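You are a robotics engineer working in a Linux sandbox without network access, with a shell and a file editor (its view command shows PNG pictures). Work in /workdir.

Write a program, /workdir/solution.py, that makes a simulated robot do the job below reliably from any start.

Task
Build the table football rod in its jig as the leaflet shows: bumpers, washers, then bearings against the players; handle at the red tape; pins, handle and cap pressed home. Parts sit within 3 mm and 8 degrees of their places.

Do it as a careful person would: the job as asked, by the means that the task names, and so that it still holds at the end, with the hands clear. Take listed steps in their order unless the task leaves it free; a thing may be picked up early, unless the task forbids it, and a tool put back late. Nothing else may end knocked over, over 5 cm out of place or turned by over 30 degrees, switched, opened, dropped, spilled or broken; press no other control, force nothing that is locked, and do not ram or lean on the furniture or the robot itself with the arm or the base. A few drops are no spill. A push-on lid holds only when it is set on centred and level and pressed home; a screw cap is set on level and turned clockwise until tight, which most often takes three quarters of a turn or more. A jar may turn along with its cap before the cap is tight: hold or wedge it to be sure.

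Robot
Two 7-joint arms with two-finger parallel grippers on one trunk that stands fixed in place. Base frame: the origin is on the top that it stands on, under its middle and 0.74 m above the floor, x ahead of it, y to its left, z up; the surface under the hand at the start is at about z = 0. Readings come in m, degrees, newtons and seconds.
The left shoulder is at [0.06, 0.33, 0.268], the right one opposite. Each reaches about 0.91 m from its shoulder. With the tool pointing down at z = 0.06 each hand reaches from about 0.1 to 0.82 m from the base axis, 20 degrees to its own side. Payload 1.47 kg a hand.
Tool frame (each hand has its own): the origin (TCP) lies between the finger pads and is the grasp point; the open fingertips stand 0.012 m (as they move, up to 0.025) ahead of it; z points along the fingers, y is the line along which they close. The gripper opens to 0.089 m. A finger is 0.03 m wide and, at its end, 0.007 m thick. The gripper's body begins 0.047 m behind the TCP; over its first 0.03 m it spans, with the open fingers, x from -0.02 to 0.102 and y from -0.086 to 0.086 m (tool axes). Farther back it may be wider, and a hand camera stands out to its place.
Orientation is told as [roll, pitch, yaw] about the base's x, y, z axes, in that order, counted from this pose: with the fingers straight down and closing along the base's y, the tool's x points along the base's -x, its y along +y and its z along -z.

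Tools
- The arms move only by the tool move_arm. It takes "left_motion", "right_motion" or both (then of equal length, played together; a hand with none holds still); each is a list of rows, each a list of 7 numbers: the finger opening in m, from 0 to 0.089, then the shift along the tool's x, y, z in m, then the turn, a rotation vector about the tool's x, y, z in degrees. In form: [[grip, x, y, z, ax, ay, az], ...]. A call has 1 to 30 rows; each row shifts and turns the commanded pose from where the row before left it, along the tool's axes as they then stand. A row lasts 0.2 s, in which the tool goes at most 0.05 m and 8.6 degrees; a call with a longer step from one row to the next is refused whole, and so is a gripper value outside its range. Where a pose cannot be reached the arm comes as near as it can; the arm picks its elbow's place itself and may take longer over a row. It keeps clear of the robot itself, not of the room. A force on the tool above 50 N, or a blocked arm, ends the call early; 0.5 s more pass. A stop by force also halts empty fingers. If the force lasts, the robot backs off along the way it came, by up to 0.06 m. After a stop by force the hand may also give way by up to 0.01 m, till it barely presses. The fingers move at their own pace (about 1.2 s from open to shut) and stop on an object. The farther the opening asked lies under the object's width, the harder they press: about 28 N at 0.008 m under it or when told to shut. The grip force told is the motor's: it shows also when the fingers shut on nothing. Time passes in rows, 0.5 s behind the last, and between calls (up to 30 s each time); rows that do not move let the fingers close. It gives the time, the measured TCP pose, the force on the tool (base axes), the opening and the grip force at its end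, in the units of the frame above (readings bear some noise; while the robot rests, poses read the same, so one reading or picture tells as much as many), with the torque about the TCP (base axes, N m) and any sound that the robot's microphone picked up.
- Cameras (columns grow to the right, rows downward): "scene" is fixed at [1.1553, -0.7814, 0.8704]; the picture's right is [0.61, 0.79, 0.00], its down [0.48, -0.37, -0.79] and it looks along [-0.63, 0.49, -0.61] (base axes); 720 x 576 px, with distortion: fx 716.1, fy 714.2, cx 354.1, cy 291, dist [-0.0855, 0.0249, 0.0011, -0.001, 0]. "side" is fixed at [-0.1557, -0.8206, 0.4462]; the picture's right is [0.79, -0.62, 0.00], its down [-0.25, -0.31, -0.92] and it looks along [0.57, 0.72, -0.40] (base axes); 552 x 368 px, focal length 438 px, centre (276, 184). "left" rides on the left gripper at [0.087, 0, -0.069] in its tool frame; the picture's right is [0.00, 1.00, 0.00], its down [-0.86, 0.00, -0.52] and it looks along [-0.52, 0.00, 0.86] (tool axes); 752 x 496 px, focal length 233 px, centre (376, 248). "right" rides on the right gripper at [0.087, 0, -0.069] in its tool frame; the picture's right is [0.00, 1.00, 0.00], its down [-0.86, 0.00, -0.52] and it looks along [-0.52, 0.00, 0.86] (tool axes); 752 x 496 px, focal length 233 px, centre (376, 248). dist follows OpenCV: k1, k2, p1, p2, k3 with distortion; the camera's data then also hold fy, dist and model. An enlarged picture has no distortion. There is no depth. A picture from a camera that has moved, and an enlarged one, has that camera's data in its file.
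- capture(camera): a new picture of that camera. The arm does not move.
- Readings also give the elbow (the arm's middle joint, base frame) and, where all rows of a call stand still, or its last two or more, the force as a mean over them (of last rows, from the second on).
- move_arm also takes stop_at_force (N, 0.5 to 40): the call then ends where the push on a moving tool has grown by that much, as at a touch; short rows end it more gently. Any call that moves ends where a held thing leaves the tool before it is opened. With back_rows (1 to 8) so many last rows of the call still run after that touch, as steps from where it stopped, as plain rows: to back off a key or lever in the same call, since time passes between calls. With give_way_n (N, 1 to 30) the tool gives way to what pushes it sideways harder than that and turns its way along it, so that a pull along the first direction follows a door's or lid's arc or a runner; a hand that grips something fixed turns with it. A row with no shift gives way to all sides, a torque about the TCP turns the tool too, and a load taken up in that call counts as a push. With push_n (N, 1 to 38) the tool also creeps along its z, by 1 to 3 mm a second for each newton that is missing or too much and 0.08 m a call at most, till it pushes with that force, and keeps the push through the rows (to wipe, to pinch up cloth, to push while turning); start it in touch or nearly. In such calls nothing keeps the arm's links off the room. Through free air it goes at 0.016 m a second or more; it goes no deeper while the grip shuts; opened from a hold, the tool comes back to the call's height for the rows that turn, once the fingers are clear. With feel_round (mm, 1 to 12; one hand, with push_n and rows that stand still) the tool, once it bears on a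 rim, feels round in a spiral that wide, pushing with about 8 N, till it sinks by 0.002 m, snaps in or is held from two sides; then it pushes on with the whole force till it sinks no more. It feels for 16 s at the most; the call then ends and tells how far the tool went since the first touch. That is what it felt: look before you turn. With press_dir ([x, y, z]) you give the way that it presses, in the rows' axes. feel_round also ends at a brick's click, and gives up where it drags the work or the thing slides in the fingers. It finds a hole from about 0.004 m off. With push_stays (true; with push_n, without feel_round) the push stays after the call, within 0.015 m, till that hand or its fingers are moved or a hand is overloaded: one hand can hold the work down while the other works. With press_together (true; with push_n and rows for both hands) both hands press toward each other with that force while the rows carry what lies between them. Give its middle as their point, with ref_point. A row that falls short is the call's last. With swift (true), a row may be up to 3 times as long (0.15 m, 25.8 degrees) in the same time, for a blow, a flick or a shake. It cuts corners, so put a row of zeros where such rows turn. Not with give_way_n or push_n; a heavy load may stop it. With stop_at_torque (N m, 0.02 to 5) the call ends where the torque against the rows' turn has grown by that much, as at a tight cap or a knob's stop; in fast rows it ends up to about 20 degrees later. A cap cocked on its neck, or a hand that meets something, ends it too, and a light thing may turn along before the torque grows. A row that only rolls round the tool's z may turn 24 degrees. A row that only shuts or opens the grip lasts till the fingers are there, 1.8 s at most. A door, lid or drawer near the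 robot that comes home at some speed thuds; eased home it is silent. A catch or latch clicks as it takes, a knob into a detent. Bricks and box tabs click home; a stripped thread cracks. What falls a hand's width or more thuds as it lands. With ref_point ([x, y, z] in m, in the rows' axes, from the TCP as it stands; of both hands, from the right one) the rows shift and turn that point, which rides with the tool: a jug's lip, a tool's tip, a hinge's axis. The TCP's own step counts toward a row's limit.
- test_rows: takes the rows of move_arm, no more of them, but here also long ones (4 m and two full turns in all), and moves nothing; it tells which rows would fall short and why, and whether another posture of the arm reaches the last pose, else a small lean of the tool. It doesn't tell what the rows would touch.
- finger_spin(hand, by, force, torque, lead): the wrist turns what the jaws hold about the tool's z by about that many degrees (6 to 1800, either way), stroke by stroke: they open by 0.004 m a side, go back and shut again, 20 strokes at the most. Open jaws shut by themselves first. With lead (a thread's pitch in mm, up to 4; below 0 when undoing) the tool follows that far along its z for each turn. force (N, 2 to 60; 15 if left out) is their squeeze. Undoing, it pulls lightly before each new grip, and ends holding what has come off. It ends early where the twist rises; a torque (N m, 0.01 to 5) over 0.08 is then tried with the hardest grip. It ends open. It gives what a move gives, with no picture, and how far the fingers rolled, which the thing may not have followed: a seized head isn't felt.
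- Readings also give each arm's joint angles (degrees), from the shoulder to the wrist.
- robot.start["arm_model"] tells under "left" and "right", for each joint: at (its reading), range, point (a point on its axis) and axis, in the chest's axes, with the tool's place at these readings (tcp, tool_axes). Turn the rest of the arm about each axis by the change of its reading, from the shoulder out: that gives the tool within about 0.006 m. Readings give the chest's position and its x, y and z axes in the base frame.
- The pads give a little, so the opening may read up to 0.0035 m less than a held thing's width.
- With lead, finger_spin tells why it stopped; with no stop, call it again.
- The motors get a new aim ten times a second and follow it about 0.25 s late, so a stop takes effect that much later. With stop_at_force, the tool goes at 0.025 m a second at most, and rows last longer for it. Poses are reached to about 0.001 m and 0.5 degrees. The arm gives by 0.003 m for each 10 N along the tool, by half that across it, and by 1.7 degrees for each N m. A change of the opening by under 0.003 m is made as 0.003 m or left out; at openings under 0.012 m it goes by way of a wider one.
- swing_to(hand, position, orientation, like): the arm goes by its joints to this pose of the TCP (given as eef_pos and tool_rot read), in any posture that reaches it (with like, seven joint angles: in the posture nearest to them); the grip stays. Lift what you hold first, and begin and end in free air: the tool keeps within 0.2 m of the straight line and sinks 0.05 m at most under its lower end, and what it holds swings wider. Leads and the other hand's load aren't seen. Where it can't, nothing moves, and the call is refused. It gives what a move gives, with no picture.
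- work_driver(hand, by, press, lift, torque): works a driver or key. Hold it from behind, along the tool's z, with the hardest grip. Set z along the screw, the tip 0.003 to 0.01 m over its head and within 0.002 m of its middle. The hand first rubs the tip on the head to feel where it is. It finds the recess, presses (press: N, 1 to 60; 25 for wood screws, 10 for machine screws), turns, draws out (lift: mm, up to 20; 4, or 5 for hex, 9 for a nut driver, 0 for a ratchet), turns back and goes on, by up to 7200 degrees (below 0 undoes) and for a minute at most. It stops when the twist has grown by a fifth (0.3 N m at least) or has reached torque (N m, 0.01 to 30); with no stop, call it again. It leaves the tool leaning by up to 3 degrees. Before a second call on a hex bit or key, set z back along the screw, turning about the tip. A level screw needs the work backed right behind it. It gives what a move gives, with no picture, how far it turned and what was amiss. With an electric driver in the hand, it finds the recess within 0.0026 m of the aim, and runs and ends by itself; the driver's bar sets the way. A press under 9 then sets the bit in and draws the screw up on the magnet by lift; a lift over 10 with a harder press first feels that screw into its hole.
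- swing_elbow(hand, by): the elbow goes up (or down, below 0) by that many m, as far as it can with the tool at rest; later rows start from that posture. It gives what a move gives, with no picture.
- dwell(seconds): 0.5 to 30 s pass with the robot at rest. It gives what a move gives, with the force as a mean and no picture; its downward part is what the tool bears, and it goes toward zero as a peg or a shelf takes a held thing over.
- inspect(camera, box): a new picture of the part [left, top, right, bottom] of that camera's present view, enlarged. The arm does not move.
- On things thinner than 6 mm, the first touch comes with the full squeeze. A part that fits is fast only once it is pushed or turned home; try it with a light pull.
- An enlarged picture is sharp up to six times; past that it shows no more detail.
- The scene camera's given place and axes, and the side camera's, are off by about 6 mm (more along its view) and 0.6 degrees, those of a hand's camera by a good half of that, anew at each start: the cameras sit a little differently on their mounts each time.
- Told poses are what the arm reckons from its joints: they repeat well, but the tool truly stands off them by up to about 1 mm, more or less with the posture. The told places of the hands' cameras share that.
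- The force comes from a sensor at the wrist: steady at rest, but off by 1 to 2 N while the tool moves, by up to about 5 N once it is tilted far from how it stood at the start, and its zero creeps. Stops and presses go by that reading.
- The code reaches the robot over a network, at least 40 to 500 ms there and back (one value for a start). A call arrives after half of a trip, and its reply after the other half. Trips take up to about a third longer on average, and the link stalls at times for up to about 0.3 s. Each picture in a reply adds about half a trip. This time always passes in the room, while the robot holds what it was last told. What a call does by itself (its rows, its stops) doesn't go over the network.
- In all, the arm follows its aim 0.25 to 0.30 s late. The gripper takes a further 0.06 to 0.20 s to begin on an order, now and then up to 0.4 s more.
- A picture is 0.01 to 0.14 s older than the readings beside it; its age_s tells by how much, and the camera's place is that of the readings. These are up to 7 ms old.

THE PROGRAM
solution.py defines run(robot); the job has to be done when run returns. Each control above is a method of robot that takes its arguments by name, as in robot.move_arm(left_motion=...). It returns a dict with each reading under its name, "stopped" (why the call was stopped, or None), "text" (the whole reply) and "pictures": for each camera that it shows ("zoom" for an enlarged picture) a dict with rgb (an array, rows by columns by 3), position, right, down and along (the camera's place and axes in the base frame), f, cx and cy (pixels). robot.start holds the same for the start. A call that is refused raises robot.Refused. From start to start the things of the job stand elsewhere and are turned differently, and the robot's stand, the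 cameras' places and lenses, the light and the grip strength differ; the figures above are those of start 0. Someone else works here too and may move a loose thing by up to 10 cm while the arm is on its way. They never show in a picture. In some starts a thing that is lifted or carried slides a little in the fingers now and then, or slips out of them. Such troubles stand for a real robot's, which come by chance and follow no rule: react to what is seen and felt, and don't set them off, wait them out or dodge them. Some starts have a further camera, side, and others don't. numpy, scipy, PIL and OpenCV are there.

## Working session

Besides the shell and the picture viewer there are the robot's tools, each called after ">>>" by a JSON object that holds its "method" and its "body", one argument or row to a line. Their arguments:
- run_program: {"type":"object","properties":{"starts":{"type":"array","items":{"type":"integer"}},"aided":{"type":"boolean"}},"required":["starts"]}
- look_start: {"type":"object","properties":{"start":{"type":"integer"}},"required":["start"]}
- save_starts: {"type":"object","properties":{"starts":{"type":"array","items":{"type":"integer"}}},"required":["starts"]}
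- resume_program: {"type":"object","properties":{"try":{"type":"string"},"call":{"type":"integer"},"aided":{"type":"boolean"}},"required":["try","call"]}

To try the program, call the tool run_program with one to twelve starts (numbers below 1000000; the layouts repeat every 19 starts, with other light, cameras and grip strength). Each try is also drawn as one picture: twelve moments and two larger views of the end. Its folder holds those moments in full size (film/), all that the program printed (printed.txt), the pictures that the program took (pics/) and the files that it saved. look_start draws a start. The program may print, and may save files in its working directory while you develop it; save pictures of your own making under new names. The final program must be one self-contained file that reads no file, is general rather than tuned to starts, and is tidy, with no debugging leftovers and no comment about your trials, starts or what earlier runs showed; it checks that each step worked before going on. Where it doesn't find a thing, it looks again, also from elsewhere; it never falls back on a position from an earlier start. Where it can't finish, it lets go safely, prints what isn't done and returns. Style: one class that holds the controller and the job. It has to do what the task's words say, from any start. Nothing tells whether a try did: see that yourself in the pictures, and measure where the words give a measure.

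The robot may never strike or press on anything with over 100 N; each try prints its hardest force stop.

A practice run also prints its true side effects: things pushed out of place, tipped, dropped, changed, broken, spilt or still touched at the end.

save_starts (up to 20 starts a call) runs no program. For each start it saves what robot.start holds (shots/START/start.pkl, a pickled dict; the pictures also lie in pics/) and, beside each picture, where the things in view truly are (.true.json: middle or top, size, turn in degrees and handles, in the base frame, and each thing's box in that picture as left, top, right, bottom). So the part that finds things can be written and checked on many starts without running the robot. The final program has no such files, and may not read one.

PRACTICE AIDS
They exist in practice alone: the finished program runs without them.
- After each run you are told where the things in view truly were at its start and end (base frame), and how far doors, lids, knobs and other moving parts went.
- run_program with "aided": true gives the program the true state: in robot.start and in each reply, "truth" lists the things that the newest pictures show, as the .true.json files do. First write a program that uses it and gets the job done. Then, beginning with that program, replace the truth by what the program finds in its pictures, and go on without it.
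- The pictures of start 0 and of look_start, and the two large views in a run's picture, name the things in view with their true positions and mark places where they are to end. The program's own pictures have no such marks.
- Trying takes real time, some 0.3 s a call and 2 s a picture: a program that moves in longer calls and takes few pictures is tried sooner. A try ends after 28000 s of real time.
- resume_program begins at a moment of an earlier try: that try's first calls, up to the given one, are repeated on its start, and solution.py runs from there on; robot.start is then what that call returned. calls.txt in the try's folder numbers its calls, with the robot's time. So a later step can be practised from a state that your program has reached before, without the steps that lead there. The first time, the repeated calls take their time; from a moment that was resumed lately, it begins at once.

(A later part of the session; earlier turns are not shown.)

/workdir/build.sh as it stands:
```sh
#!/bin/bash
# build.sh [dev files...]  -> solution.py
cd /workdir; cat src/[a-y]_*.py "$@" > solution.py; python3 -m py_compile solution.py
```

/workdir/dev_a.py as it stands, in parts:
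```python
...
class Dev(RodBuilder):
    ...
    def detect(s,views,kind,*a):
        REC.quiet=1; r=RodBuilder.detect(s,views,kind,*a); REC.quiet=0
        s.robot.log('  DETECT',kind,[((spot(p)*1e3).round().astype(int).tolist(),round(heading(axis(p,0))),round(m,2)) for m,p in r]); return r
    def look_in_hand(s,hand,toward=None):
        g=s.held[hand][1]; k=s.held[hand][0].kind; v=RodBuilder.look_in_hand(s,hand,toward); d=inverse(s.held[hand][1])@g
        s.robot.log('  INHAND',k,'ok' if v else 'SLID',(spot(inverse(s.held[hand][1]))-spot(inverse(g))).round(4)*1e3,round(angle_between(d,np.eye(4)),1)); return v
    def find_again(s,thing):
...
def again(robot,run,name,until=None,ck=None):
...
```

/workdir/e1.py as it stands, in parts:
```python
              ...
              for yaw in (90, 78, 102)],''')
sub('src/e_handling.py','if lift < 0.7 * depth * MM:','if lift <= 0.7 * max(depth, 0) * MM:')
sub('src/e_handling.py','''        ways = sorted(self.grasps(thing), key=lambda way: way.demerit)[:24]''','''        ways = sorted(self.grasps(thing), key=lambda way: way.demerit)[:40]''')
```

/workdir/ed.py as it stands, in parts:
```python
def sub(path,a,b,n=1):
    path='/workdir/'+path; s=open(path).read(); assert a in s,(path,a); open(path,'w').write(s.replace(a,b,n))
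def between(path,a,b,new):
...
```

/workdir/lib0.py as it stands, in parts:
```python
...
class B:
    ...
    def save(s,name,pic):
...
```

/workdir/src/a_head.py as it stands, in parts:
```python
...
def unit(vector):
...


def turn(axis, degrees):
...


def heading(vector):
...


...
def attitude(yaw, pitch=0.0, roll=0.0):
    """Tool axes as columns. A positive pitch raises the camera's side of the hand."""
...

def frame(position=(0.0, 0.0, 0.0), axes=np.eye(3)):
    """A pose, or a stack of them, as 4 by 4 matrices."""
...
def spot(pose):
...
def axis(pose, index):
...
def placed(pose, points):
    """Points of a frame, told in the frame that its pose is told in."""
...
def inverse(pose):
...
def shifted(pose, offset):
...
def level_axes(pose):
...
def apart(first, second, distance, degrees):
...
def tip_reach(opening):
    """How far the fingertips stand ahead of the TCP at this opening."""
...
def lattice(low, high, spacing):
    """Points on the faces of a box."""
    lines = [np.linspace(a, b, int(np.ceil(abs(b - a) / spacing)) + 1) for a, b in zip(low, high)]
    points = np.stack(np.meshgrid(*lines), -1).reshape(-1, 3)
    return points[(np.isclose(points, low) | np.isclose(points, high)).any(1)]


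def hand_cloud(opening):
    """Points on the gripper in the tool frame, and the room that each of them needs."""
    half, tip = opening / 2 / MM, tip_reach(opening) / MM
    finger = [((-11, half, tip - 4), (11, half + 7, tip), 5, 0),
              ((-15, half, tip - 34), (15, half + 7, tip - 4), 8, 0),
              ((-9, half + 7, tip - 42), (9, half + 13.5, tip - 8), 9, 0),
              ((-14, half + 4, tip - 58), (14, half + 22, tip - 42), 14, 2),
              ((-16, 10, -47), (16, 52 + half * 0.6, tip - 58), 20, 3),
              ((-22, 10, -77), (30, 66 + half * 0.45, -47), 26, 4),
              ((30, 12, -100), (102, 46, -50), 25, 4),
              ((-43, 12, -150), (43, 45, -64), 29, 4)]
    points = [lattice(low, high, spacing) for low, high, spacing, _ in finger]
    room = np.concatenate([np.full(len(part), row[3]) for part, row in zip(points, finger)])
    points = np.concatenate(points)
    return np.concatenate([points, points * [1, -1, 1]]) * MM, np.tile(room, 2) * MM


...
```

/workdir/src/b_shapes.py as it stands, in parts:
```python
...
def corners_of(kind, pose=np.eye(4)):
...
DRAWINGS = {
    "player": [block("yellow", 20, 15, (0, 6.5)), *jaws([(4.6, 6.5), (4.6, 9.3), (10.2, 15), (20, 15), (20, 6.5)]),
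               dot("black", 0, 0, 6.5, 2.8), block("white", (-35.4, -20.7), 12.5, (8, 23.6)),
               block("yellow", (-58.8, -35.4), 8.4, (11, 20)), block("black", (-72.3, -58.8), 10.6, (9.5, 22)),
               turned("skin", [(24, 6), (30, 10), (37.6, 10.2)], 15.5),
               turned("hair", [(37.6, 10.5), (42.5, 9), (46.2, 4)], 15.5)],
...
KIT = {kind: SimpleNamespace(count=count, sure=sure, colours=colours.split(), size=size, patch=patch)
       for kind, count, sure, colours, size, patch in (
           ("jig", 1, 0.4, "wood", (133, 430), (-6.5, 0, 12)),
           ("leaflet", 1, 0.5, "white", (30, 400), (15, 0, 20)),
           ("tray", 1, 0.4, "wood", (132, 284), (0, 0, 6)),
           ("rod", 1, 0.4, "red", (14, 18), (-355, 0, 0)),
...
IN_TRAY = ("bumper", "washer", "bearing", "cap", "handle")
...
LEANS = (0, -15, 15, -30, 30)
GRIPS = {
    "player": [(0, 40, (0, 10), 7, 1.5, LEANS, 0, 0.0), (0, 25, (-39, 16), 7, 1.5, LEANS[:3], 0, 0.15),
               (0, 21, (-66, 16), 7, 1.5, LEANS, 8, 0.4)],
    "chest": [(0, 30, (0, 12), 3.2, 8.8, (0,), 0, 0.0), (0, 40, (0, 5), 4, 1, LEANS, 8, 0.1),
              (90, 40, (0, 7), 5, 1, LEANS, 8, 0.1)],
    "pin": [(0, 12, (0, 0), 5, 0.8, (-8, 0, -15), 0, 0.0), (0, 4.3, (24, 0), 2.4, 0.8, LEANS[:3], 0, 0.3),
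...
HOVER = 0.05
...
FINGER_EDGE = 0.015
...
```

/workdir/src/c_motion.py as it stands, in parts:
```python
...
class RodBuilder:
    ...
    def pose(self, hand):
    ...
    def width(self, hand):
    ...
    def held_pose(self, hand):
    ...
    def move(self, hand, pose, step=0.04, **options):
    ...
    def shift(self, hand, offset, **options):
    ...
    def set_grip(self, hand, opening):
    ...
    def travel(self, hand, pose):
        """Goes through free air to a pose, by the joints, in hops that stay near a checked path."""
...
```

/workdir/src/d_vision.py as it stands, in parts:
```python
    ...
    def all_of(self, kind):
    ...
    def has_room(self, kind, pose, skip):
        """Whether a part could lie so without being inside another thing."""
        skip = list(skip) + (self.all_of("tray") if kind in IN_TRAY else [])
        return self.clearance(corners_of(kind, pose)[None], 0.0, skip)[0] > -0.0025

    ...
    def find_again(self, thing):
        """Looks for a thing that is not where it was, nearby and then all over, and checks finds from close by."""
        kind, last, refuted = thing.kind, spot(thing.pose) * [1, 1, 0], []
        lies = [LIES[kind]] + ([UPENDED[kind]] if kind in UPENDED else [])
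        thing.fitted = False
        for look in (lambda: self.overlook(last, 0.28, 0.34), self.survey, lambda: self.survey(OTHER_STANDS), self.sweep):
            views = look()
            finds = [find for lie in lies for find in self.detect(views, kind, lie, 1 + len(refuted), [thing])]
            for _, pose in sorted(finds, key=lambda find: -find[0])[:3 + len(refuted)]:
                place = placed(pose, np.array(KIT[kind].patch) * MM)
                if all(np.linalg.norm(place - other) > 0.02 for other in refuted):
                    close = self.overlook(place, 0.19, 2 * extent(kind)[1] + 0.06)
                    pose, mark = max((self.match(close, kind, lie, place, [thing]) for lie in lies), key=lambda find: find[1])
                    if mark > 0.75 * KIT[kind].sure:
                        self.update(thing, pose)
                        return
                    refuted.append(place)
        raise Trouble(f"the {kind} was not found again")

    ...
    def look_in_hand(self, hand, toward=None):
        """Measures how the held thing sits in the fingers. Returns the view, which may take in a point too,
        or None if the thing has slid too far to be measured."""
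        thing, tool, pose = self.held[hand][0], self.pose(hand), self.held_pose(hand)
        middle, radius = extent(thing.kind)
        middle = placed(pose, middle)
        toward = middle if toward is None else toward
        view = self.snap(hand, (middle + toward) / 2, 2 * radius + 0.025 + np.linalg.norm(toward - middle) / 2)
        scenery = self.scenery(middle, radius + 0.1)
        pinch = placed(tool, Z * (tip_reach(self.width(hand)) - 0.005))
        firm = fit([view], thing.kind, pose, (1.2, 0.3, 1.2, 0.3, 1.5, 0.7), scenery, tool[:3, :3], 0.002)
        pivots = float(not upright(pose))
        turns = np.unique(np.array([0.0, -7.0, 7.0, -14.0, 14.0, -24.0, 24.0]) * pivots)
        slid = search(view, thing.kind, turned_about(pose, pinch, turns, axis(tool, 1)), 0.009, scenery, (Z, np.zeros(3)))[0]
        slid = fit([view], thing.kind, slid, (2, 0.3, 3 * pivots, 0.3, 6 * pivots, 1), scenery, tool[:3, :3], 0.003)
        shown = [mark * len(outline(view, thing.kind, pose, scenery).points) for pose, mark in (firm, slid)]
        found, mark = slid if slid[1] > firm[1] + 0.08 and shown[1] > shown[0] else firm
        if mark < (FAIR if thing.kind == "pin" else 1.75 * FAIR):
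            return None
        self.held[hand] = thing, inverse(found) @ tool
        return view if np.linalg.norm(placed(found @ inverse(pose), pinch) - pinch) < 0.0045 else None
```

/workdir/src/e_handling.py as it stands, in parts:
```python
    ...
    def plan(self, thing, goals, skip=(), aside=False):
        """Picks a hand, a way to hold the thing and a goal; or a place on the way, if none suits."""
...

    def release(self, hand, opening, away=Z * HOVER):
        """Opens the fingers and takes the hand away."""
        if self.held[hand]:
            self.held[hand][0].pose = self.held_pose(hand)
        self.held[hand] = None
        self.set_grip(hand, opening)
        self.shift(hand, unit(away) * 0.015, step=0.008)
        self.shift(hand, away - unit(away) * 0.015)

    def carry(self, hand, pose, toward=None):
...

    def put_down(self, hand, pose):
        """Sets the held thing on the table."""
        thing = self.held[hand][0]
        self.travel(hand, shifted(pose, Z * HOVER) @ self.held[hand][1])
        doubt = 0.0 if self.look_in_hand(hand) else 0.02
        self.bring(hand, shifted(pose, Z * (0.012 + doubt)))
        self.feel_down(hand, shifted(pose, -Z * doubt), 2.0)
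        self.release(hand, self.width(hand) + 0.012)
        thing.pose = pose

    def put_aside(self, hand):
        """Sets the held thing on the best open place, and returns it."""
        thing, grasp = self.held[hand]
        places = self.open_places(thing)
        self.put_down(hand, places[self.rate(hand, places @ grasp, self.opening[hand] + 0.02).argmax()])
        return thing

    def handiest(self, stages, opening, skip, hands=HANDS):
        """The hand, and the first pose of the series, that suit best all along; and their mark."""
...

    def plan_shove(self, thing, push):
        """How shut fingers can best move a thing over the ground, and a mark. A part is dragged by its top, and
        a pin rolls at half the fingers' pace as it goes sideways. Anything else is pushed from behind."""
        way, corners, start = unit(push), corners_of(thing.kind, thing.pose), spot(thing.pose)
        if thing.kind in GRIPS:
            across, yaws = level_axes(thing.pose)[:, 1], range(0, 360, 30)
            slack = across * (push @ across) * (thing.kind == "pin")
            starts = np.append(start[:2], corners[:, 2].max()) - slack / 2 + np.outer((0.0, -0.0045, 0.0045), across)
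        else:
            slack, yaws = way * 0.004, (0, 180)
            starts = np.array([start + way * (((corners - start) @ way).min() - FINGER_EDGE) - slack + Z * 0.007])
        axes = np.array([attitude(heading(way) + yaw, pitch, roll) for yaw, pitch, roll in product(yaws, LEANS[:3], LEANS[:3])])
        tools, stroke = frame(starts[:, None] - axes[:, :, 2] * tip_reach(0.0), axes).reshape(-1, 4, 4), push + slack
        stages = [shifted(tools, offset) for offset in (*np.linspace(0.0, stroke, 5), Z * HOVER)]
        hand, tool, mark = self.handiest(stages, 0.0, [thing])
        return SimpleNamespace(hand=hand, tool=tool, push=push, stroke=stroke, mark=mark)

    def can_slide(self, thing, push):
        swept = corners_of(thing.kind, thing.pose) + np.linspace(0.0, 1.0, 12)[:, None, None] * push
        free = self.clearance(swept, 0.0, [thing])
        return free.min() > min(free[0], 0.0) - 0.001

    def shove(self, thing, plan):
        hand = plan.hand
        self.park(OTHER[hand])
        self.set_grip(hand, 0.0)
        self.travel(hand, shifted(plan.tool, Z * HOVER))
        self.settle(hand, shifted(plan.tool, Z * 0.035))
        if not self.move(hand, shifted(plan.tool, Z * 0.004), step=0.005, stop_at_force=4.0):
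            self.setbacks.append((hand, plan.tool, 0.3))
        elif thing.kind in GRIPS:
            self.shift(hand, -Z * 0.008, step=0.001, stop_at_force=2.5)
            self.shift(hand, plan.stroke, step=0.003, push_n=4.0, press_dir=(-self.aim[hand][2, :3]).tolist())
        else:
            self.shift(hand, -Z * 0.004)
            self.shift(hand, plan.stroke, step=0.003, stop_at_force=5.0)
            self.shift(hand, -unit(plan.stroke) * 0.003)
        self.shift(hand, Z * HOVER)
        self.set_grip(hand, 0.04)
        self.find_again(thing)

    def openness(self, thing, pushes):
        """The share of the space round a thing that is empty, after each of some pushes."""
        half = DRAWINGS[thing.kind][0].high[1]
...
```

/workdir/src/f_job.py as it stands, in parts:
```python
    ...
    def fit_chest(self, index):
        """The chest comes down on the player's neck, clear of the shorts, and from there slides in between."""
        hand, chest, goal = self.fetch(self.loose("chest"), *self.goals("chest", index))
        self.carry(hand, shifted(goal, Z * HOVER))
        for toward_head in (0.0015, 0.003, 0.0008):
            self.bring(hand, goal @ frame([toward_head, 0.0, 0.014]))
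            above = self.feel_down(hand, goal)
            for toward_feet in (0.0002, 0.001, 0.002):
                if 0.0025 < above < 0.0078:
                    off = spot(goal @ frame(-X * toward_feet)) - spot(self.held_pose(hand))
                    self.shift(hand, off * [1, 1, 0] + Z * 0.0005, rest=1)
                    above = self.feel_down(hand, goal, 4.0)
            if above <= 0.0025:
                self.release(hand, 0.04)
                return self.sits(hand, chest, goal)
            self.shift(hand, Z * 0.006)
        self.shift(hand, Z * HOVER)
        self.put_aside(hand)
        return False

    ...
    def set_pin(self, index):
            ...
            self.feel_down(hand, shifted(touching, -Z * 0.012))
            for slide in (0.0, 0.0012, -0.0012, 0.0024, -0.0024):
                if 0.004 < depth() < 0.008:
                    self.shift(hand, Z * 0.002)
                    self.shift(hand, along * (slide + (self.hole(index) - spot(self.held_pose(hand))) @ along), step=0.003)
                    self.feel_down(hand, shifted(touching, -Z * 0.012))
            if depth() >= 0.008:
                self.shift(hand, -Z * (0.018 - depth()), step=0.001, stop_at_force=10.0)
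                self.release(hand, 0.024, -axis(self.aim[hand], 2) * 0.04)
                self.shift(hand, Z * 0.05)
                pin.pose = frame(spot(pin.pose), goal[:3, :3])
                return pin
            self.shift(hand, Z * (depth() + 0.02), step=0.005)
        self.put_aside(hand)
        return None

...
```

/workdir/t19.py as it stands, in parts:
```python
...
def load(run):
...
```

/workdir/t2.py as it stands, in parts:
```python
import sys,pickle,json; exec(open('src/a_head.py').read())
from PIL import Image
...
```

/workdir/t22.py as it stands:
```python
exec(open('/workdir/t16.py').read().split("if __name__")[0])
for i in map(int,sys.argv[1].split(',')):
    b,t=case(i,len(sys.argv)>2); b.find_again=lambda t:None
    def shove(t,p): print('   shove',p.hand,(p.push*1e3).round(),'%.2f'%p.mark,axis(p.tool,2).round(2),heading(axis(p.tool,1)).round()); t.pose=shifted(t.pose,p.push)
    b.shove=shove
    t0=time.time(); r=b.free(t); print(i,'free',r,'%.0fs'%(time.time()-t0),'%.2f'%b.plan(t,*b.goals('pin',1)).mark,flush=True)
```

```bash
cd /workdir; cp -r src src_bak4; cat > e2.py <<'E'
from ed import *
# put_down: position only
between('src/e_handling.py','    def put_down','    def put_aside','''    def put_down(self, hand, pose):
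        """Sets the held thing on the table, however it has come to sit in the fingers."""
        thing, grasp = self.held[hand]
        self.travel(hand, shifted(pose, Z * HOVER) @ grasp)
        doubt = 0.008 if self.look_in_hand(hand) else 0.028
        self.shift(hand, Z * (doubt - corners_of(thing.kind, self.held_pose(hand))[:, 2].min()), step=0.02)
        self.shift(hand, -Z * (doubt + 0.004), step=0.0015, rest=1, stop_at_force=2.0)
        self.ease_off(hand)
        self.release(hand, self.width(hand) + 0.012)
        thing.pose = shifted(pose, (spot(thing.pose) - spot(pose)) * [1, 1, 0])

''')
sub('src/e_handling.py','''    def put_down(self''','''    def ease_off(self, hand):
        """Stops pressing down, so that the fingers do not drag the thing along as they open."""
        self.move(hand, shifted(self.pose(hand), Z * 0.0005))

    def put_down(self''')
sub('src/f_job.py','''            if above <= 0.0025:
                self.release''','''            if above <= 0.0025:
                self.ease_off(hand)
                self.release''')
sub('src/f_job.py','''                self.release(hand, 0.024, -axis(self.aim[hand], 2) * 0.04)
                self.shift(hand, Z * 0.05)
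''','''                self.release(hand, 0.024)
''')
sub('src/e_handling.py','def release(self, hand, opening, away=Z * HOVER):\n        """Opens the fingers and takes the hand away."""','def release(self, hand, opening):\n        """Opens the fingers and lifts the hand."""')
sub('src/e_handling.py','''        self.shift(hand, unit(away) * 0.015, step=0.008)
        self.shift(hand, away - unit(away) * 0.015)
''','''        self.shift(hand, Z * 0.015, step=0.008)
        self.shift(hand, Z * (HOVER - 0.015))
''')
sub('src/d_vision.py','''        return view if np.linalg.norm(placed(found @ inverse(pose), pinch) - pinch) < 0.0045 else None''',
'''        return None if apart(found @ inverse(pose) @ frame(pinch), frame(pinch), 0.0045, 9.0) else view''')
sub('src/d_vision.py','''skip = list(skip) + (self.all_of("tray") if kind in IN_TRAY else [])''','''skip = list(skip) + self.all_of("leaflet") + (self.all_of("tray") if kind in IN_TRAY else [])''')
# find_again
sub('src/d_vision.py','self.detect(views, kind, lie, 1 + len(refuted), [thing])','self.detect(views, kind, lie, 2 + len(refuted), [thing])')
sub('src/d_vision.py','for _, pose in sorted(finds','for first_mark, pose in sorted(finds')
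sub('src/d_vision.py','if mark > 0.75 * KIT[kind].sure:','if mark > np.clip(1.3 - first_mark / KIT[kind].sure, 0.55, 0.75) * KIT[kind].sure:')
# finer fingers
between('src/a_head.py','    finger = [((-11','              ((-14, half + 4','''    finger = [((-11, half, tip - 4), (11, half + 7, tip), (4, 4, 4), 0),
              ((-15, half, tip - 34), (15, half + 7, tip - 4), (4, 8, 8), 0),
              ((-9, half + 7, tip - 42), (9, half + 13.5, tip - 8), (5, 9, 9), 0),
''')
sub('src/a_head.py','''    lines = [np.linspace(a, b, int(np.ceil(abs(b - a) / spacing)) + 1) for a, b in zip(low, high)]
''','''    counts = np.ceil(np.abs(np.subtract(high, low)) / spacing).astype(int) + 1
    lines = [np.linspace(*line) for line in zip(low, high, counts)]
''')
between('src/e_handling.py','    def plan_shove','    def can_slide','''    def plan_shove(self, thing, push):
        """How shut fingers can best move a thing over the ground, and a mark. A part is dragged by its top, and
        a pin rolls at half the fingers' pace as it goes sideways. Anything else is pushed from behind."""
        way, corners, start = unit(push), corners_of(thing.kind, thing.pose), spot(thing.pose)
        if thing.kind in GRIPS:
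            along, across, _ = level_axes(thing.pose).T
            radius = DRAWINGS["pin"][0].high[2] * (thing.kind == "pin")
            slack = across * (push @ across) * (radius > 0)
            middle = np.append(start[:2], corners[:, 2].max() - radius) - slack / 2
            tools = np.array([frame(middle, turn(along, lean) @ attitude(heading(along) + yaw))
                              @ frame([x, y, -radius - tip_reach(0.0)]) for lean, yaw, x, y in product(
                                  (0, -12, 12) if radius else (0,), range(0, 360, 30), (0, -0.007, 0.007), (0, -0.004, 0.004))])
        else:
            slack = way * 0.004
            behind = start + way * (((corners - start) @ way).min() - FINGER_EDGE) - slack + Z * 0.007
            tools = np.array([frame(behind, attitude(heading(way) + yaw, pitch, roll)) @ frame(-Z * tip_reach(0.0))
                              for yaw, pitch, roll in product((0, 180), LEANS[:3], LEANS[:3])])
        stages = [shifted(tools, offset) for offset in (*np.linspace(0.0, push + slack, 5), Z * HOVER)]
        hand, tool, mark = self.handiest(stages, 0.0, [thing])
        return SimpleNamespace(hand=hand, tool=tool, push=push, stroke=push + slack, mark=mark)

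''')
sub('src/e_handling.py','''    def shove(self, thing, plan):
        hand = plan.hand
''','''    def shove(self, thing, plan):
        hand, before = plan.hand, thing.pose
''')
sub('src/e_handling.py','''        if not self.move(hand, shifted(plan.tool, Z * 0.004), step=0.005, stop_at_force=4.0):
            self.setbacks.append((hand, plan.tool, 0.3))
        elif thing.kind in GRIPS:
''','''        arrived = self.move(hand, shifted(plan.tool, Z * 0.004), step=0.005, stop_at_force=4.0)
        if arrived and thing.kind in GRIPS:
''')
sub('src/e_handling.py','''        else:
            self.shift(hand, -Z * 0.004)
            self.shift(hand, plan.stroke''','''        elif arrived:
            self.shift(hand, -Z * 0.004)
            self.shift(hand, plan.stroke''')
sub('src/e_handling.py','''        self.set_grip(hand, 0.04)
        self.find_again(thing)
''','''        self.set_grip(hand, 0.04)
        self.find_again(thing)
        if not apart(before, thing.pose, 0.004, 15.0):
            self.setbacks.append((hand, plan.tool, 0.3))
''')
E
python3 e2.py; ./build.sh dev.py dev_a.py dev_r.py; sed -n 1,25p t16.py | cut -c1-260; timeout 500 python3 t22.py 3,4
```

```text
exec(open('/workdir/t15.py').read().split('for run in')[0])
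CASES=[('054_start229',220,-234),('054_start233',223,-283),('054_start233',303,106),('054_start237',380,-86),('053_start234',382,-113),('054_start249',239,-345),('054_start238',244,-344),('054_start232',329,-284),('054_start229',127,-230),('053_start234',290,-
def case(i,islate=True):
    run,x,y=CASES[i]; b=ckpt(glob.glob(f'runs/{run}*/ck_room_for_the_players.pkl')[0]); b.setbacks=[]
    b.all_of('pin block')[0].pose=b.all_of('jig')[0].pose@frame([.1,-.075,0])
    if islate: late(b)
    return b,min(b.all_of('pin'),key=lambda t:np.linalg.norm(spot(t.pose)[:2]*1e3-[x,y]))
def top(b,c,r=.13,n=400,extra=()):
    im=np.full((n,n,3),COLOURS['table'],np.uint8); f=lambda p:np.column_stack([-(p[:,1]-c[1]),-(p[:,0]-c[0])])*n/2/r+n/2
    for pose,part in sorted(b.walls+b.pieces(),key=lambda q:placed(q[0],q[1].corners)[:,2].max()):
        h=cv2.convexHull((f(placed(pose,part.corners))*16).astype(np.int32)); cv2.fillConvexPoly(im,h,COLOURS[part.colour],cv2.LINE_AA,4); cv2.polylines(im,[h],True,(0,0,0),1,cv2.LINE_AA,4)
    for p in extra: cv2.circle(im,tuple(f(p[None])[0].astype(int)),2,(0,255,0),-1)
    return im
if __name__=='__main__':
    ims=[]
    for i in range(8):
        b,t=case(i); ims.append(top(b,spot(t.pose)))
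    sheet(ims,4,380,labels=list(range(8)))
   shove right [ 4. 16.  0.] 0.19 [ 0.  0. -1.] -22.0
3 free True 60s 0.22
   shove right [  0. -32.   0.] 0.23 [ 0.  0. -1.] 8.0
4 free True 9s 0.19
```

```bash
cd /workdir; cat > dev_t.py <<'E'
def run(robot): again(robot,'057_start275','room_for_the_players',until='player 1')
E
./build.sh dev.py dev_a.py dev_t.py
```

```text
(no output)
```

>>> {"method": "resume_program", "body": {
  "try": "057_start275",
  "call": 63
}}

```text
start 275: the program ran to its end; ended at 258 s after 77 calls; force stops 0; side effects: none; picture: runs/058_start275/film.png
truly, at the start (base frame, m): football player middle [0.463, 0.2, 0.013], turned -94.0 degrees; player chest middle [0.438, 0.132, 0.007], turned -47.0 degrees; football player middle [0.396, 0.267, 0.013], turned -85.0 degrees; player chest middle [0.238, 0.167, 0.007], turned 88.0 degrees; football player middle [0.371, 0.34, 0.013], turned -88.0 degrees; player chest middle [0.433, 0.026, 0.007], turned 60.0 degrees; player rod middle [0.188, -0.07, 0.022], turned 90.0 degrees; rod bumper middle [0.405, -0.27, 0.019], turned 90.0 degrees; rod bumper middle [0.473, -0.27, 0.019], turned 90.0 degrees; rod washer middle [0.405, -0.318, 0.021], turned 90.0 degrees; rod washer middle [0.473, -0.318, 0.021], turned 90.0 degrees; rod bearing middle [0.405, -0.366, 0.025], turned -126.0 degrees; rod bearing middle [0.473, -0.366, 0.025], turned -126.0 degrees; end cap middle [0.473, -0.439, 0.017], turned -90.0 degrees; push pin middle [0.378, -0.072, 0.004], turned 98.0 degrees; push pin middle [0.368, -0.312, 0.008], turned 156.0 degrees
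truly, at the end (base frame, m): football player middle [0.463, 0.2, 0.013], turned -94.0 degrees; player chest middle [0.438, 0.132, 0.007], turned -47.0 degrees; football player middle [0.396, 0.267, 0.013], turned -85.0 degrees; player chest middle [0.238, 0.167, 0.007], turned 88.0 degrees; football player middle [0.371, 0.34, 0.013], turned -88.0 degrees; player chest middle [0.433, 0.026, 0.007], turned 60.0 degrees; player rod middle [0.188, -0.07, 0.022], turned 90.0 degrees; rod bumper middle [0.405, -0.27, 0.019], turned 90.0 degrees; rod bumper middle [0.473, -0.27, 0.019], turned 90.0 degrees; rod washer middle [0.405, -0.318, 0.021], turned 90.0 degrees; rod washer middle [0.473, -0.318, 0.021], turned 90.0 degrees; rod bearing middle [0.405, -0.366, 0.025], turned -126.0 degrees; rod bearing middle [0.473, -0.366, 0.025], turned -126.0 degrees; end cap middle [0.473, -0.439, 0.017], turned -90.0 degrees; push pin middle [0.489, 0.386, 0.004], turned 122.0 degrees; push pin middle [0.368, -0.312, 0.008], turned 156.0 degrees
```

```bash
cd /workdir; grep -h "PLAN\|DETECT\|FOUND\|SHOVE\|STEP\|INHAND" runs/058*/log.txt | cut -c1-150
```

```text
  PLAN pin 3 right via [467. 407.   6.] -0.00 w8 dem0.62
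  DETECT pin [([380, -85, 6], 98, 0.51), ([245, -245, 18], 101, 0.41)]
  FOUND pin 3 [380. -85.   6.] -> [380. -85.   6.] 
  SHOVE pin 3 right [ 4. 16.  0.] 0.20
  DETECT pin [([383, -74, 6], 99, 0.57), ([377, -40, 6], -79, 0.36)]
  FOUND pin 3 [380. -85.   6.] -> [383. -74.   6.] 
  PLAN pin 3 left via [465. 400.   6.] -0.00 w12 dem0.40
  DETECT pin [([383, -74, 6], 100, 0.59), ([377, -40, 6], -78, 0.37)]
  FOUND pin 3 [383. -74.   6.] -> [383. -74.   6.] 
  SHOVE pin 3 right [ 9. 17.  0.] 0.39
  DETECT pin [([392, -70, 6], 104, 0.62), ([358, -220, 18], -53, 0.33)]
  FOUND pin 3 [383. -74.   6.] -> [392. -70.   6.] 
  PLAN pin 3 left via [465. 400.   6.] 0.25 w8 dem0.67
  INHAND pin SLID [-1.   0.1  2.9] 37.8
STEP room for the players True snaps 0
```

```bash
cd /workdir; for r in 029 030 031 032 033 034 035 036 037 038 039 040 041 042 043 044 045 046 047 048; do echo "=== $r: $(head -c 300 runs/${r}_start0/printed.txt | tr '\n' '|')"; sed -n '/^def run(robot)/,$p' runs/${r}_start0/solution.py | wc -l; done
```

```text
=== 029: 
14
=== 030: 
15
=== 031: 
12
=== 032: 
14
10
=== 034: 
10
=== 035: 
4
=== 036: 
13
=== 037: 
17
=== 038: 
11
=== 039: 
7
=== 040: 
22
=== 041: 
29
=== 042: 
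29
=== 043: 
18
=== 044: 
7
=== 045: 
27
=== 046: 
19
=== 047: 
20
=== 048: 
14
```

```bash
cd /workdir; grep -rl "foostip" runs/*/ shots/0 start0 2>/dev/null | grep -v "\.pkl" | head; grep -rh "foostip" runs/*/*.txt 2>/dev/null | cut -c1-420 | sort | uniq | head -5; python3 - <<'E'
import json,glob
for f in glob.glob('/workdir/shots/0/pics/*scene*.true.json')+glob.glob('/workdir/shots/0/*scene*.true.json'):
    d=json.load(open(f)); t=d if isinstance(d,list) else d
    print(str(d)[:200]); 
    for x in (d if isinstance(d,list) else [y for v in d.values() if isinstance(v,list) for y in v]):
        if isinstance(x,dict) and ('cap' in x.get('name','') or 'rod' == x.get('name','')[-3:]): print(x)
E
```

```text
{'time_s': 0.0, 'things': [{'name': 'football player', 'centre': [0.297, 0.191, 0.013], 'size': [0.04, 0.118, 0.026], 'yaw': -80.0, 'tilt': 0, 'foot_top_z': [0.0, 0.026], 'box': [442, 229, 492, 258]},
{'name': 'player rod', 'centre': [0.188, -0.07, 0.022], 'size': [0.015, 0.015, 0.88], 'yaw': 90.0, 'tilt': 90, 'foot_top_z': [0.014, 0.029], 'box': [143, 193, 490, 353]}
{'name': 'end cap', 'centre': [0.473, -0.439, 0.017], 'size': [0.022, 0.022, 0.022], 'yaw': -90.0, 'tilt': 90, 'foot_top_z': [0.006, 0.028], 'box': [253, 419, 272, 438]}
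```

```bash
cd /workdir; for r in 029 031 036 037 038 040 041 043 045 046 047 048; do echo "=== $r"; sed -n '/^def run(robot)/,$p' runs/${r}_start0/solution.py | cut -c1-230; done | head -230
```

```text
=== 029
def run(robot):
    b=raw(robot,'028','handle',1038); h='left'; b.opening[h]=0.0
    tru(b,'cap','player rod')
    b.shift(h,Y*0.004); b.shift(h,-Z*0.006); b.shift(h,-Y*0.008,step=0.001,stop_at_force=4.0)
    line=b.pose(h); zero=b.force(h)
    for i in range(22):
        f=b.force(h)[1]
        if f>43: break
        e=(spot(line)-spot(b.pose(h)))*[1,0,1]
        b.shift(h,-Y*0.0008+e*0.6,step=0.002)
        if i%4==3: tru(b,'cap','player rod')
    tru(b,'cap','player rod')
    b.peek(np.array([.31,.365,.045]),0.06,cams=('scene','side'))
    b.move(h,shifted(b.pose(h),Y*0.006),step=0.005); tru(b,'cap','player rod')
=== 031
def run(robot):
    b=raw(robot,'028','handle',1038); h='left'; b.opening[h]=0.0
    b.shift(h,Y*0.004); b.shift(h,Z*0.05); b.set_grip(h,0.04)
    lf=b.all_of('leaflet')[0].pose; p=placed(lf,[.022,-.135,.04])
    b.travel('right',b.viewpoint('right',p,0.2,180,50))
    for i,(d,s) in enumerate(((0,.17),(.05,.07),(-.05,.07))): cv2.imwrite(f'k{i}.png',b.snap('right',p+Y*d,s).rgb[::-1,::-1,::-1])
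    c=np.array([.3102,.3635,.0455])
    up=frame(c+Z*(tip_reach(.022)-.007),attitude(90.0))
    b.travel(h,shifted(up,Z*0.04)); b.settle(h,up); b.set_grip(h,0.0)
    for dx,dz in ((0,0),(0,1),(0,-1),(1,0),(-1,0)):
        b.settle(h,shifted(up,np.array([dx,4,dz])*MM)); b.shift(h,-Y*0.007,step=0.002); b.press(h,-Y,0.005,24.0); tru(b,'cap','player rod')
        b.move(h,shifted(b.pose(h),Y*0.002),step=0.005)
=== 036
def run(robot):
    b=raw(robot,'027','cap',965)
    f=b.fetch; b.fetch=lambda kind,goals,skip=(): f(kind,goals[:1],skip)
    r=b.release
    def rel(h,o,*a):
        if b.held[h] and spot(b.pose(h))[2]>0.055 and spot(b.pose(h))[1]>0.3:
            dump(b,'ck_b'); b.shift(h,-Y*0.006,step=0.001,stop_at_force=4.0); tru(b,'cap','player rod'); b.press(h,-Y,0.005,15.0); tru(b,'cap','player rod'); b.move(h,b.pose(h))
        r(h,o,*a)
    b.release=rel
    b.fit_on_end('cap',1); tru(b,'cap','player rod')
    lf=b.all_of('leaflet')[0].pose; p=placed(lf,[.025,.14,.045])
    g=b.visit(p,0.2,(0.0,),(50.0,40.0,60.0))
    if g: cv2.imwrite(f'k0.png',b.snap(g,p,.13).rgb[::-1,::-1,::-1])
=== 037
def run(robot):
    b=raw(robot,'028','handle',1038); h='left'; b.opening[h]=0.0
    b.shift(h,Y*0.004); b.shift(h,Z*0.05); b.set_grip(h,0.04)
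    c=np.array([.3102,.3635,.0455]); up=frame(c+Z*(tip_reach(.022)-.007),attitude(90.0))
    b.travel(h,shifted(turned_about(up,c,20,Y),Z*0.04)); tot=20; out=[]
    for stroke in range(9):
        b.settle(h,turned_about(up,c,20,Y)); b.set_grip(h,0.0)
        for a in (7,-7,-20):
            t=turned_about(up,c,a,Y); b.move(h,shifted(t,Y*0.005)); b.shift(h,-Y*0.008,step=0.001,stop_at_force=4.0); y0=spot(b.pose(h))[1]
            s=False
            for i in range(3):
                if b.force(h)[1]>13: break
                b.shift(h,-Y*0.001,step=0.002); s|='heard' in b.state['text']
            b.robot.log('ROLL',tot+a-20,'%.1f %.1f F%.0f'%(y0*1e3,spot(b.pose(h))[1]*1e3,b.force(h)[1]),s)
            b.move(h,frame(spot(t)*[1,0,1]+Y*y0,t[:3,:3]))
            if s: return
        tot-=40; b.set_grip(h,0.032)
=== 038
def run(robot):
    b=raw(robot,'028','handle',1060); b.shift('left',Z*0.0)
    hd=RodBuilder.handiest
    def only(hand):
        def f(stages,opening,skip):
            b.park(OTHER[hand]); m=np.min([b.rate(hand,p,opening,skip) for p in stages],0); assert m.max()>0
            return hand,stages[0][m.argmax()]
        return f
    for hand,i in (('left',2),('right',2),('right',0)):
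        b.handiest=only(hand); b.robot.log('TRY',hand,i,b.fit_pin(i))
    b.handiest=only('left'); cap=b.all_of('cap')[0]; cap.pose=b.on_rod(1,.44); b.push_home(cap,1)
=== 040
def run(robot):
    b=raw(robot,'028','handle',1118); b.opening['right']=0.0; h='left'; R='right'
    play=b.play
    def p(*a,**k):
        r=play(*a,**k)
        if 'heard' in b.state['text']: raise SystemExit
        return r
    b.play=p; L=b.robot.log
    try:
        b.move(R,shifted(b.pose(R),-Y*0.004)); b.settle(R,frame([.3095,-.569,.056],attitude(-90.0)))
        t=frame([.310,.396,.056],attitude(90.0)); b.set_grip(h,0.0); b.travel(h,shifted(t,Z*.05)); b.settle(h,t)
        b.shift(h,-Y*0.008,step=0.001,stop_at_force=3.0); b.shift(R,Y*0.008,step=0.001,stop_at_force=3.0)
        for i in range(14):
            if max(abs(b.force(h)[1]),abs(b.force(R)[1]))>38: break
            b.move_both({h:shifted(b.aim[h],-Y*0.0008),R:shifted(b.aim[R],Y*0.0016)})
            if i%3==2: tru(b,'cap','player rod')
        tru(b,'cap','player rod'); L('BOTH',b.force(h),b.force(R))
        b.move_both({h:t,R:frame([.3095,-.572,.056],attitude(-90.0))})
        for d in (Z*1,Z*2,Z*3.5,X*2+Z*1.5,-X*2+Z*1.5):
            b.settle(h,t); b.shift(h,-Y*0.01,step=0.001,stop_at_force=2.0); b.shift(h,-Y*0.0005); b.shift(h,d*MM,step=0.0007); f=b.force(h); b.press(h,-Y,0.01,28.0); L('RUB',d,f,b.force(h))
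        b.settle(h,t); b.shift(h,-Y*0.013,step=0.013); L('FAST',b.force(h)); b.settle(h,t)
    except SystemExit: L('HEARD')
=== 041
def run(robot):
    b=raw(robot,'028','handle',1120); b.opening['right']=0.0; h='left'; R='right'
    play=b.play
    def p(*a,**k):
        r=play(*a,**k)
        if 'heard' in b.state['text']: raise SystemExit
        return r
    b.play=p; L=b.robot.log
    try:
        b.shift(R,-Y*0.012); tr=frame([.3095,-.575,.056],attitude(-90.0)); b.settle(R,tr)
        t=frame([.310,.399,.056],attitude(90.0)); b.set_grip(h,0.0); b.travel(h,shifted(t,Z*.05)); b.settle(h,t)
        b.shift(R,Y*0.014,step=0.001,stop_at_force=3.0); b.shift(h,-Y*0.012,step=0.001,stop_at_force=3.0); tru(b,'cap','player rod')
        for i in range(14):
            if max(abs(b.force(h)[1]),abs(b.force(R)[1]))>38: break
            e={k:(spot(q)-spot(b.pose(k)))*[.5,0,.5] for k,q in ((h,t),(R,tr))}
            b.move_both({h:shifted(b.aim[h],-Y*0.0008+e[h]),R:shifted(b.aim[R],Y*0.0012+e[R])})
            if i%3==2: tru(b,'cap','player rod')
        L('BOTH',b.force(h),b.force(R))
        b.move_both({k:shifted(b.pose(k),Y*SIDE[k]*0.008) for k in HANDS}); b.shift(R,Z*0.06); tru(b,'cap','player rod')
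        for d in (Z*0.7,Z*1.5,Z*2.5):
            b.settle(h,t); b.shift(h,-Y*0.012,step=0.001,stop_at_force=2.0)
            while b.force(h)[1]<1.5: b.shift(h,-Y*0.0004)
            b.shift(h,d*MM,step=0.0007); f=b.force(h); b.press(h,-Y,0.01,28.0); L('RUB',d,f,b.force(h)); b.move(h,shifted(b.pose(h),Y*0.006))
        c=np.array([.3102,.3635,.0455]); up=frame(c+Z*(tip_reach(.022)-.007),attitude(90.0)); tot=20
        for stroke in range(16):
            b.shift(h,Z*0.04); b.set_grip(h,0.034); b.move(h,shifted(turned_about(up,c,11.25,Y),Z*0.03)); b.move(h,turned_about(up,c,11.25,Y),step=.01); b.set_grip(h,0.0)
            b.move(h,turned_about(up,c,-11.25 if stroke else -8.75,Y)); tot-=22.5 if stroke else 20; b.set_grip(h,0.034); b.shift(h,Z*0.035); b.set_grip(h,0.0)
            b.move(h,shifted(t,Z*0.04)); b.move(h,t,step=.01); b.shift(h,-Y*0.012,step=0.001,stop_at_force=4.0); L('ROLL',tot); b.press(h,-Y,0.01,27.0); b.move(h,shifted(b.pose(h),Y*0.006))
    except SystemExit: L('HEARD')
=== 043
def run(robot):
    b=raw(robot,'028','handle',1151); h='left'; b.opening[h]=0.0
    play=b.play
    def p(*a,**k):
        r=play(*a,**k)
        if 'heard' in b.state['text']: raise SystemExit
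        return r
    b.play=p; L=b.robot.log
    try:
        b.move(h,shifted(b.pose(h),Y*0.005),step=0.002,rest=1); tru(b,'cap','player rod')
        out=frame([.3101,.3655,.0617],attitude(90.0)); c=np.array([.3101,.3655,.0455])
        def test(tag,pose):
            b.settle(h,pose,0.0003); tru(b,'cap','player rod'); b.shift(h,-Y*0.009,step=0.0005,stop_at_force=2.5)
            L('TEST',tag,(spot(b.pose(h))*1e3).round(1),b.force(h)); tru(b,'cap','player rod'); b.press(h,-Y,0.003,14.0); b.move(h,shifted(b.pose(h),Y*0.003))
        for dx,dz in ((0,0),(0,.6),(0,-.6),(.6,0),(-.6,0)): test((dx,dz),shifted(out,(X*dx+Z*dz)*MM))
        for r in (-10,-20,-30,10,20,30): test(r,turned_about(out,c,r,Y))
        b.settle(h,out)
    except SystemExit: L('HEARD')
=== 045
def run(robot):
    b=restore(Dev,robot,glob.glob('/workdir/runs/044*/end.pkl')[0]); REC.b=b; b.state=robot.start; h='left'
    play=b.play
    def p(*a,**k):
        r=play(*a,**k)
        if 'heard' in b.state['text']: raise SystemExit
        return r
    b.play=p; L=b.robot.log
    try:
        t=frame([.3100,.399,.056],attitude(90.0)); c=np.array([.3100,.399,.0455]); b.set_grip(h,0.0); b.travel(h,shifted(t,Z*.05)); b.settle(h,t)
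        def load(F):
            line=b.pose(h); b.shift(h,-Y*0.012,step=0.001,stop_at_force=3.0)
            for i in range(20):
                miss=F-b.force(h)[1]
                if miss<1: break
                b.shift(h,(spot(line)-spot(b.pose(h)))*[.6,0,.6]-Y*np.clip(miss*GIVE/2,.0005,.003),step=.002)
        load(35); tru(b,'cap','player rod'); mid=b.aim[h]
        for r in (1,2,3,4.5):
            for a in range(0,360,45):
                b.move(h,shifted(mid,(X*np.cos(np.radians(a))+Z*np.sin(np.radians(a)))*r*MM*[1,0,.6]),step=.0007)
                if a%90==0: L('AT',r,a,(spot(b.pose(h))*1e3).round(1),b.force(h)); tru(b,'cap')
        b.move(h,mid,step=.001)
        for s in range(14):
            b.move(h,shifted(b.pose(h),Y*0.004)); b.settle(h,turned_about(shifted(t,-Y*0.006),c,-8,Y)); load(30); mid=b.aim[h]; off=spot(mid)-spot(b.pose(h))
            b.play({h:b.rows(h,[shifted(turned_about(shifted(mid,-off),c,a,Y),off) for a in range(3,40,3)])}); L('ROLL',s,(spot(b.pose(h))*1e3).round(1),b.force(h)); tru(b,'cap')
        b.move(h,shifted(b.pose(h),Y*0.006))
    except SystemExit: L('HEARD')
=== 046
def run(robot):
    b=restore(Dev,robot,glob.glob('/workdir/runs/044*/end.pkl')[0]); REC.b=b; b.state=robot.start; h='right'; b.robot.n=691
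    b.aim={k:b.pose(k) for k in HANDS}; b.opening[h]=0.0; L=b.robot.log
    def at(tag): L('AT',tag,(spot(b.pose(h))*1e3).round(1),b.force(h),'HEARD' if 'heard' in b.state['text'] else '')
    b.shift(h,-Y*0.008); b.shift(h,Z*0.05); tru(b,'player rod')
    c=np.array([.3100,-.48,.0455]); up=frame(c+Z*(tip_reach(.03)-.008),attitude(-90.0))
    b.set_grip(h,0.044); b.move(h,shifted(up,Z*0.04)); b.settle(h,up); b.set_grip(h,0.0); at('gripped')
    for i in range(12):
        b.shift(h,-Y*0.0006,rest=1); at('pull')
        if b.force(h)[1]>4: break
    tru(b,'player rod')
    for i in range(45):
        b.shift(h,Y*0.0004,rest=1); at('push')
        if b.force(h)[1]<-16.5: break
    tru(b,'player rod')
    for i in range(30):
        b.shift(h,-Y*0.0006,rest=1); at('pull')
        if b.force(h)[1]>15: break
    tru(b,'player rod')
=== 047
def run(robot):
    b=restore(Dev,robot,glob.glob('/workdir/runs/044*/end.pkl')[0]); REC.b=b; b.state=robot.start; h='left'
    b.aim={k:b.pose(k) for k in HANDS}; b.opening[h]=0.0
    play=b.play
    def p(*a,**k):
        r=play(*a,**k)
        if 'heard' in b.state['text']: raise SystemExit
        return r
    b.play=p; L=b.robot.log
    try:
        b.shift(h,Z*0.05); b.set_grip(h,0.036)
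        c=np.array([.3102,.3635,.0453]); up=frame(c+Z*(tip_reach(.022)-.009),attitude(90.0)); total=0
        b.move(h,shifted(turned_about(up,c,-10,Y),Z*0.04))
        for stroke in range(9):
            b.settle(h,turned_about(up,c,-10,Y)); b.set_grip(h,0.0)
            for r in range(-10,39,8):
                b.settle(h,shifted(turned_about(up,c,r,Y),Y*0.004),0.0006); b.shift(h,-Y*0.008,step=0.001,stop_at_force=3.0); b.press(h,-Y,0.003,9.0)
                L('PASS',total+r+10,(spot(b.pose(h))*1e3).round(1),b.force(h)); b.move(h,shifted(b.pose(h),Y*0.0002))
            total+=48; tru(b,'cap','player rod'); b.set_grip(h,0.036)
    except SystemExit: L('HEARD')
=== 048
def run(robot):
    b=restore(Dev,robot,glob.glob('/workdir/runs/025*/ck_bumper_at_the_handle_end.pkl')[0]); REC.b=b; L=b.robot.log
    def plan(thing,goals,skip=(),aside=False):
        ways=[w for w in b.grasps(thing)]; here=b.marks(thing,ways,[thing.pose],0.005); there=b.marks(thing,ways,goals,0.004,skip)
        both=np.minimum(here,there); row,goal,way=np.unravel_index(both.argmax(),both.shape); L('DIRECT',both.max(),row,goal,way)
        return SimpleNamespace(thing=thing,hand=HANDS[row],way=ways[way],goal=goals[goal],direct=True,mark=both.max())
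    old=b.plan; b.plan=plan
    try: b.fit_on_end('cap',1)
    except Trouble as e: L('TROUBLE',e)
    tru(b,'cap','player rod'); b.plan=old
    t=b.all_of('handle')[0]; p=b.plan(t,b.on_rod(-1,.5)[None],aside=True)
    if b.pick(p.hand,t,p.way): b.put_down(p.hand,p.goal)
    b.fit_on_end('handle',-1); tru(b,'cap','player rod')
    dump(b,'end')
```

```bash
cd /workdir; python3 -c "
from PIL import Image
im=Image.open('runs/057_start282/film.png'); print(im.size)
w,h=im.size; im.crop((0,int(h*.55),w,h)).save('pics/m0.png')"; ls runs/057_start282/film | head -20; grep -h "TRUTH" runs/029*/log.txt | cut -c1-200; grep -h "AT " runs/046*/log.txt | cut -c1-90 | sed -n '8,40p'
```

```text
(1280, 1000)
00_0s.png
01_48s.png
02_84s.png
03_186s.png
04_294s.png
05_486s.png
06_675s.png
07_938s.png
08_1154s.png
09_1419s.png
10_1661s.png
11_1973s.png
TRUTH ('player rod', [0.31, -0.071, 0.045], 0.0, 90) ('end cap', [0.31, 0.363, 0.045], 180.0, 90)
TRUTH ('player rod', [0.31, -0.072, 0.046], 0.0, 90) ('end cap', [0.31, 0.363, 0.045], 180.0, 90)
TRUTH ('player rod', [0.31, -0.072, 0.046], 0.0, 90) ('end cap', [0.311, 0.363, 0.045], -180.0, 90)
TRUTH ('player rod', [0.31, -0.072, 0.046], 0.0, 90) ('end cap', [0.31, 0.362, 0.045], 180.0, 90)
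TRUTH ('player rod', [0.31, -0.072, 0.046], -1.0, 90) ('end cap', [0.31, 0.362, 0.045], -180.0, 90)
TRUTH ('player rod', [0.31, -0.071, 0.045], 0.0, 90) ('end cap', [0.31, 0.363, 0.045], -180.0, 90)
AT pull [ 310.  -484.1   62.7] [0.5 1.  0.3] 
AT pull [ 310.  -485.    62.3] [0.4 1.6 0.6] 
AT pull [ 309.8 -485.    62.3] [0.5 1.1 0.7] 
AT pull [ 310.4 -485.5   62.3] [-0.7  1.5  1.1] 
AT pull [ 309.8 -486.6   62.3] [0.5 0.9 0.7] 
AT pull [ 309.7 -486.6   62.3] [0.6 0.7 0.9] 
AT push [ 309.7 -486.6   62.3] [0.4 0.7 0.9] 
AT push [ 309.7 -486.6   62.3] [0.3 0.8 0.8] 
AT push [ 309.7 -486.6   62.3] [0.3 0.8 0.9] 
AT push [ 310.2 -485.7   62.5] [-0.4  0.3  1.2] 
AT push [ 310.2 -485.7   62.5] [-0.3  0.8  1.2] 
AT push [ 309.7 -485.    62.6] [0.4 0.4 0.7] 
AT push [ 310.2 -484.4   62.5] [-0.4  0.5  1.1] 
AT push [ 310.3 -484.4   62.5] [-0.2  0.9  0.9] 
AT push [ 309.7 -483.9   62.6] [0.4 0.3 0.6] 
AT push [ 310.2 -482.9   62.5] [-0.2  0.4  0.6] 
AT push [ 310.4 -482.9   62.6] [0.  0.9 0.4] 
AT push [ 310.4 -483.    62.6] [0.2 0.7 0.4] 
AT push [ 309.8 -482.5   62.6] [0.6 0.3 0.5] 
AT push [ 310.3 -481.6   62.3] [-0.3  0.8  0.5] 
AT push [ 310.4 -481.6   62.3] [-0.1  0.9  0.4] 
AT push [ 310.2 -480.2   62.6] [0.8 0.3 0.3] 
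AT push [ 310.1 -480.2   62.6] [0.7 0.5 0.4] 
AT push [ 310.1 -480.1   62.6] [0.6 0.4 0.4] 
AT push [ 310.1 -480.1   62.6] [0.7 0.5 0.4] 
AT push [ 310.  -479.5   62.7] [ 0.5 -1.9  0.3] 
AT push [ 310.  -479.5   62.7] [ 0.5 -1.8  0.2] 
AT push [ 310.  -479.5   62.7] [ 0.6 -1.9  0.2] 
AT push [ 310.1 -479.4   62.8] [ 0.2 -3.3  0.3] 
AT push [ 310.1 -479.4   62.8] [ 0.2 -3.3  0.3] 
AT push [ 310.5 -479.3   62.8] [-0.2 -6.8  0.2] 
AT push [ 310.8 -479.5   62.7] [ 0.  -6.9  0.1] 
AT push [ 310.9 -479.5   62.7] [ 0.2 -6.7  0.1] 
```

View /workdir/pics/m0.png

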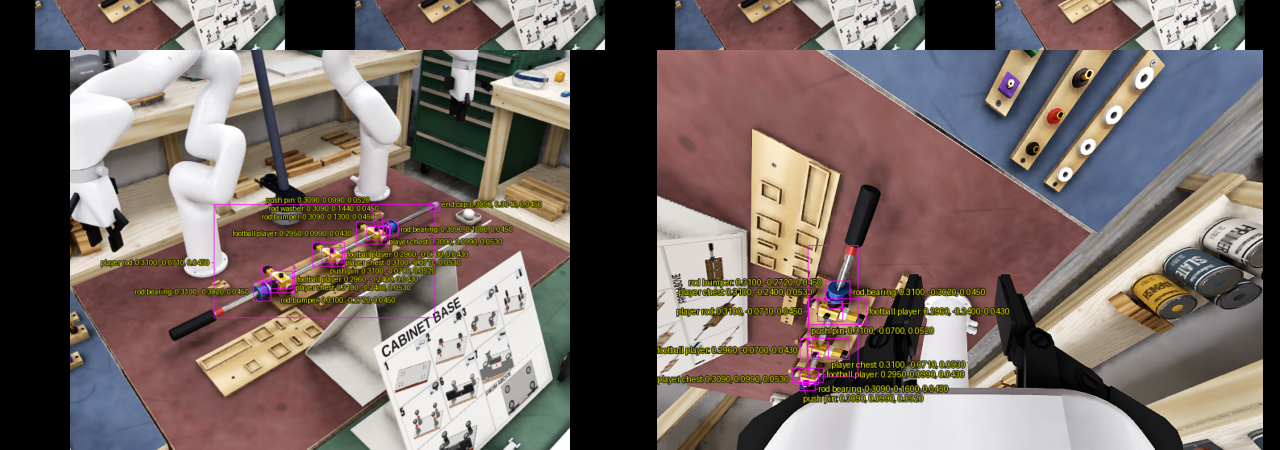

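```bash
cd /workdir; ls runs/031_start0/k*.png runs/036_start0/k*.png 2>/dev/null | head; python3 - <<'E'
from PIL import Image
a=[Image.open(f'/workdir/runs/031_start0/k{i}.png') for i in range(3)]; print([x.size for x in a])
W=Image.new('RGB',(1500,500))
for i,x in enumerate(a): W.paste(x.resize((500,int(500*x.size[1]/x.size[0]))),(500*i,0))
W.save('/workdir/pics/m0.png')
E
```

```text
runs/031_start0/k0.png
runs/031_start0/k1.png
runs/031_start0/k2.png
runs/036_start0/k0.png
[(752, 496), (752, 496), (752, 496)]
```

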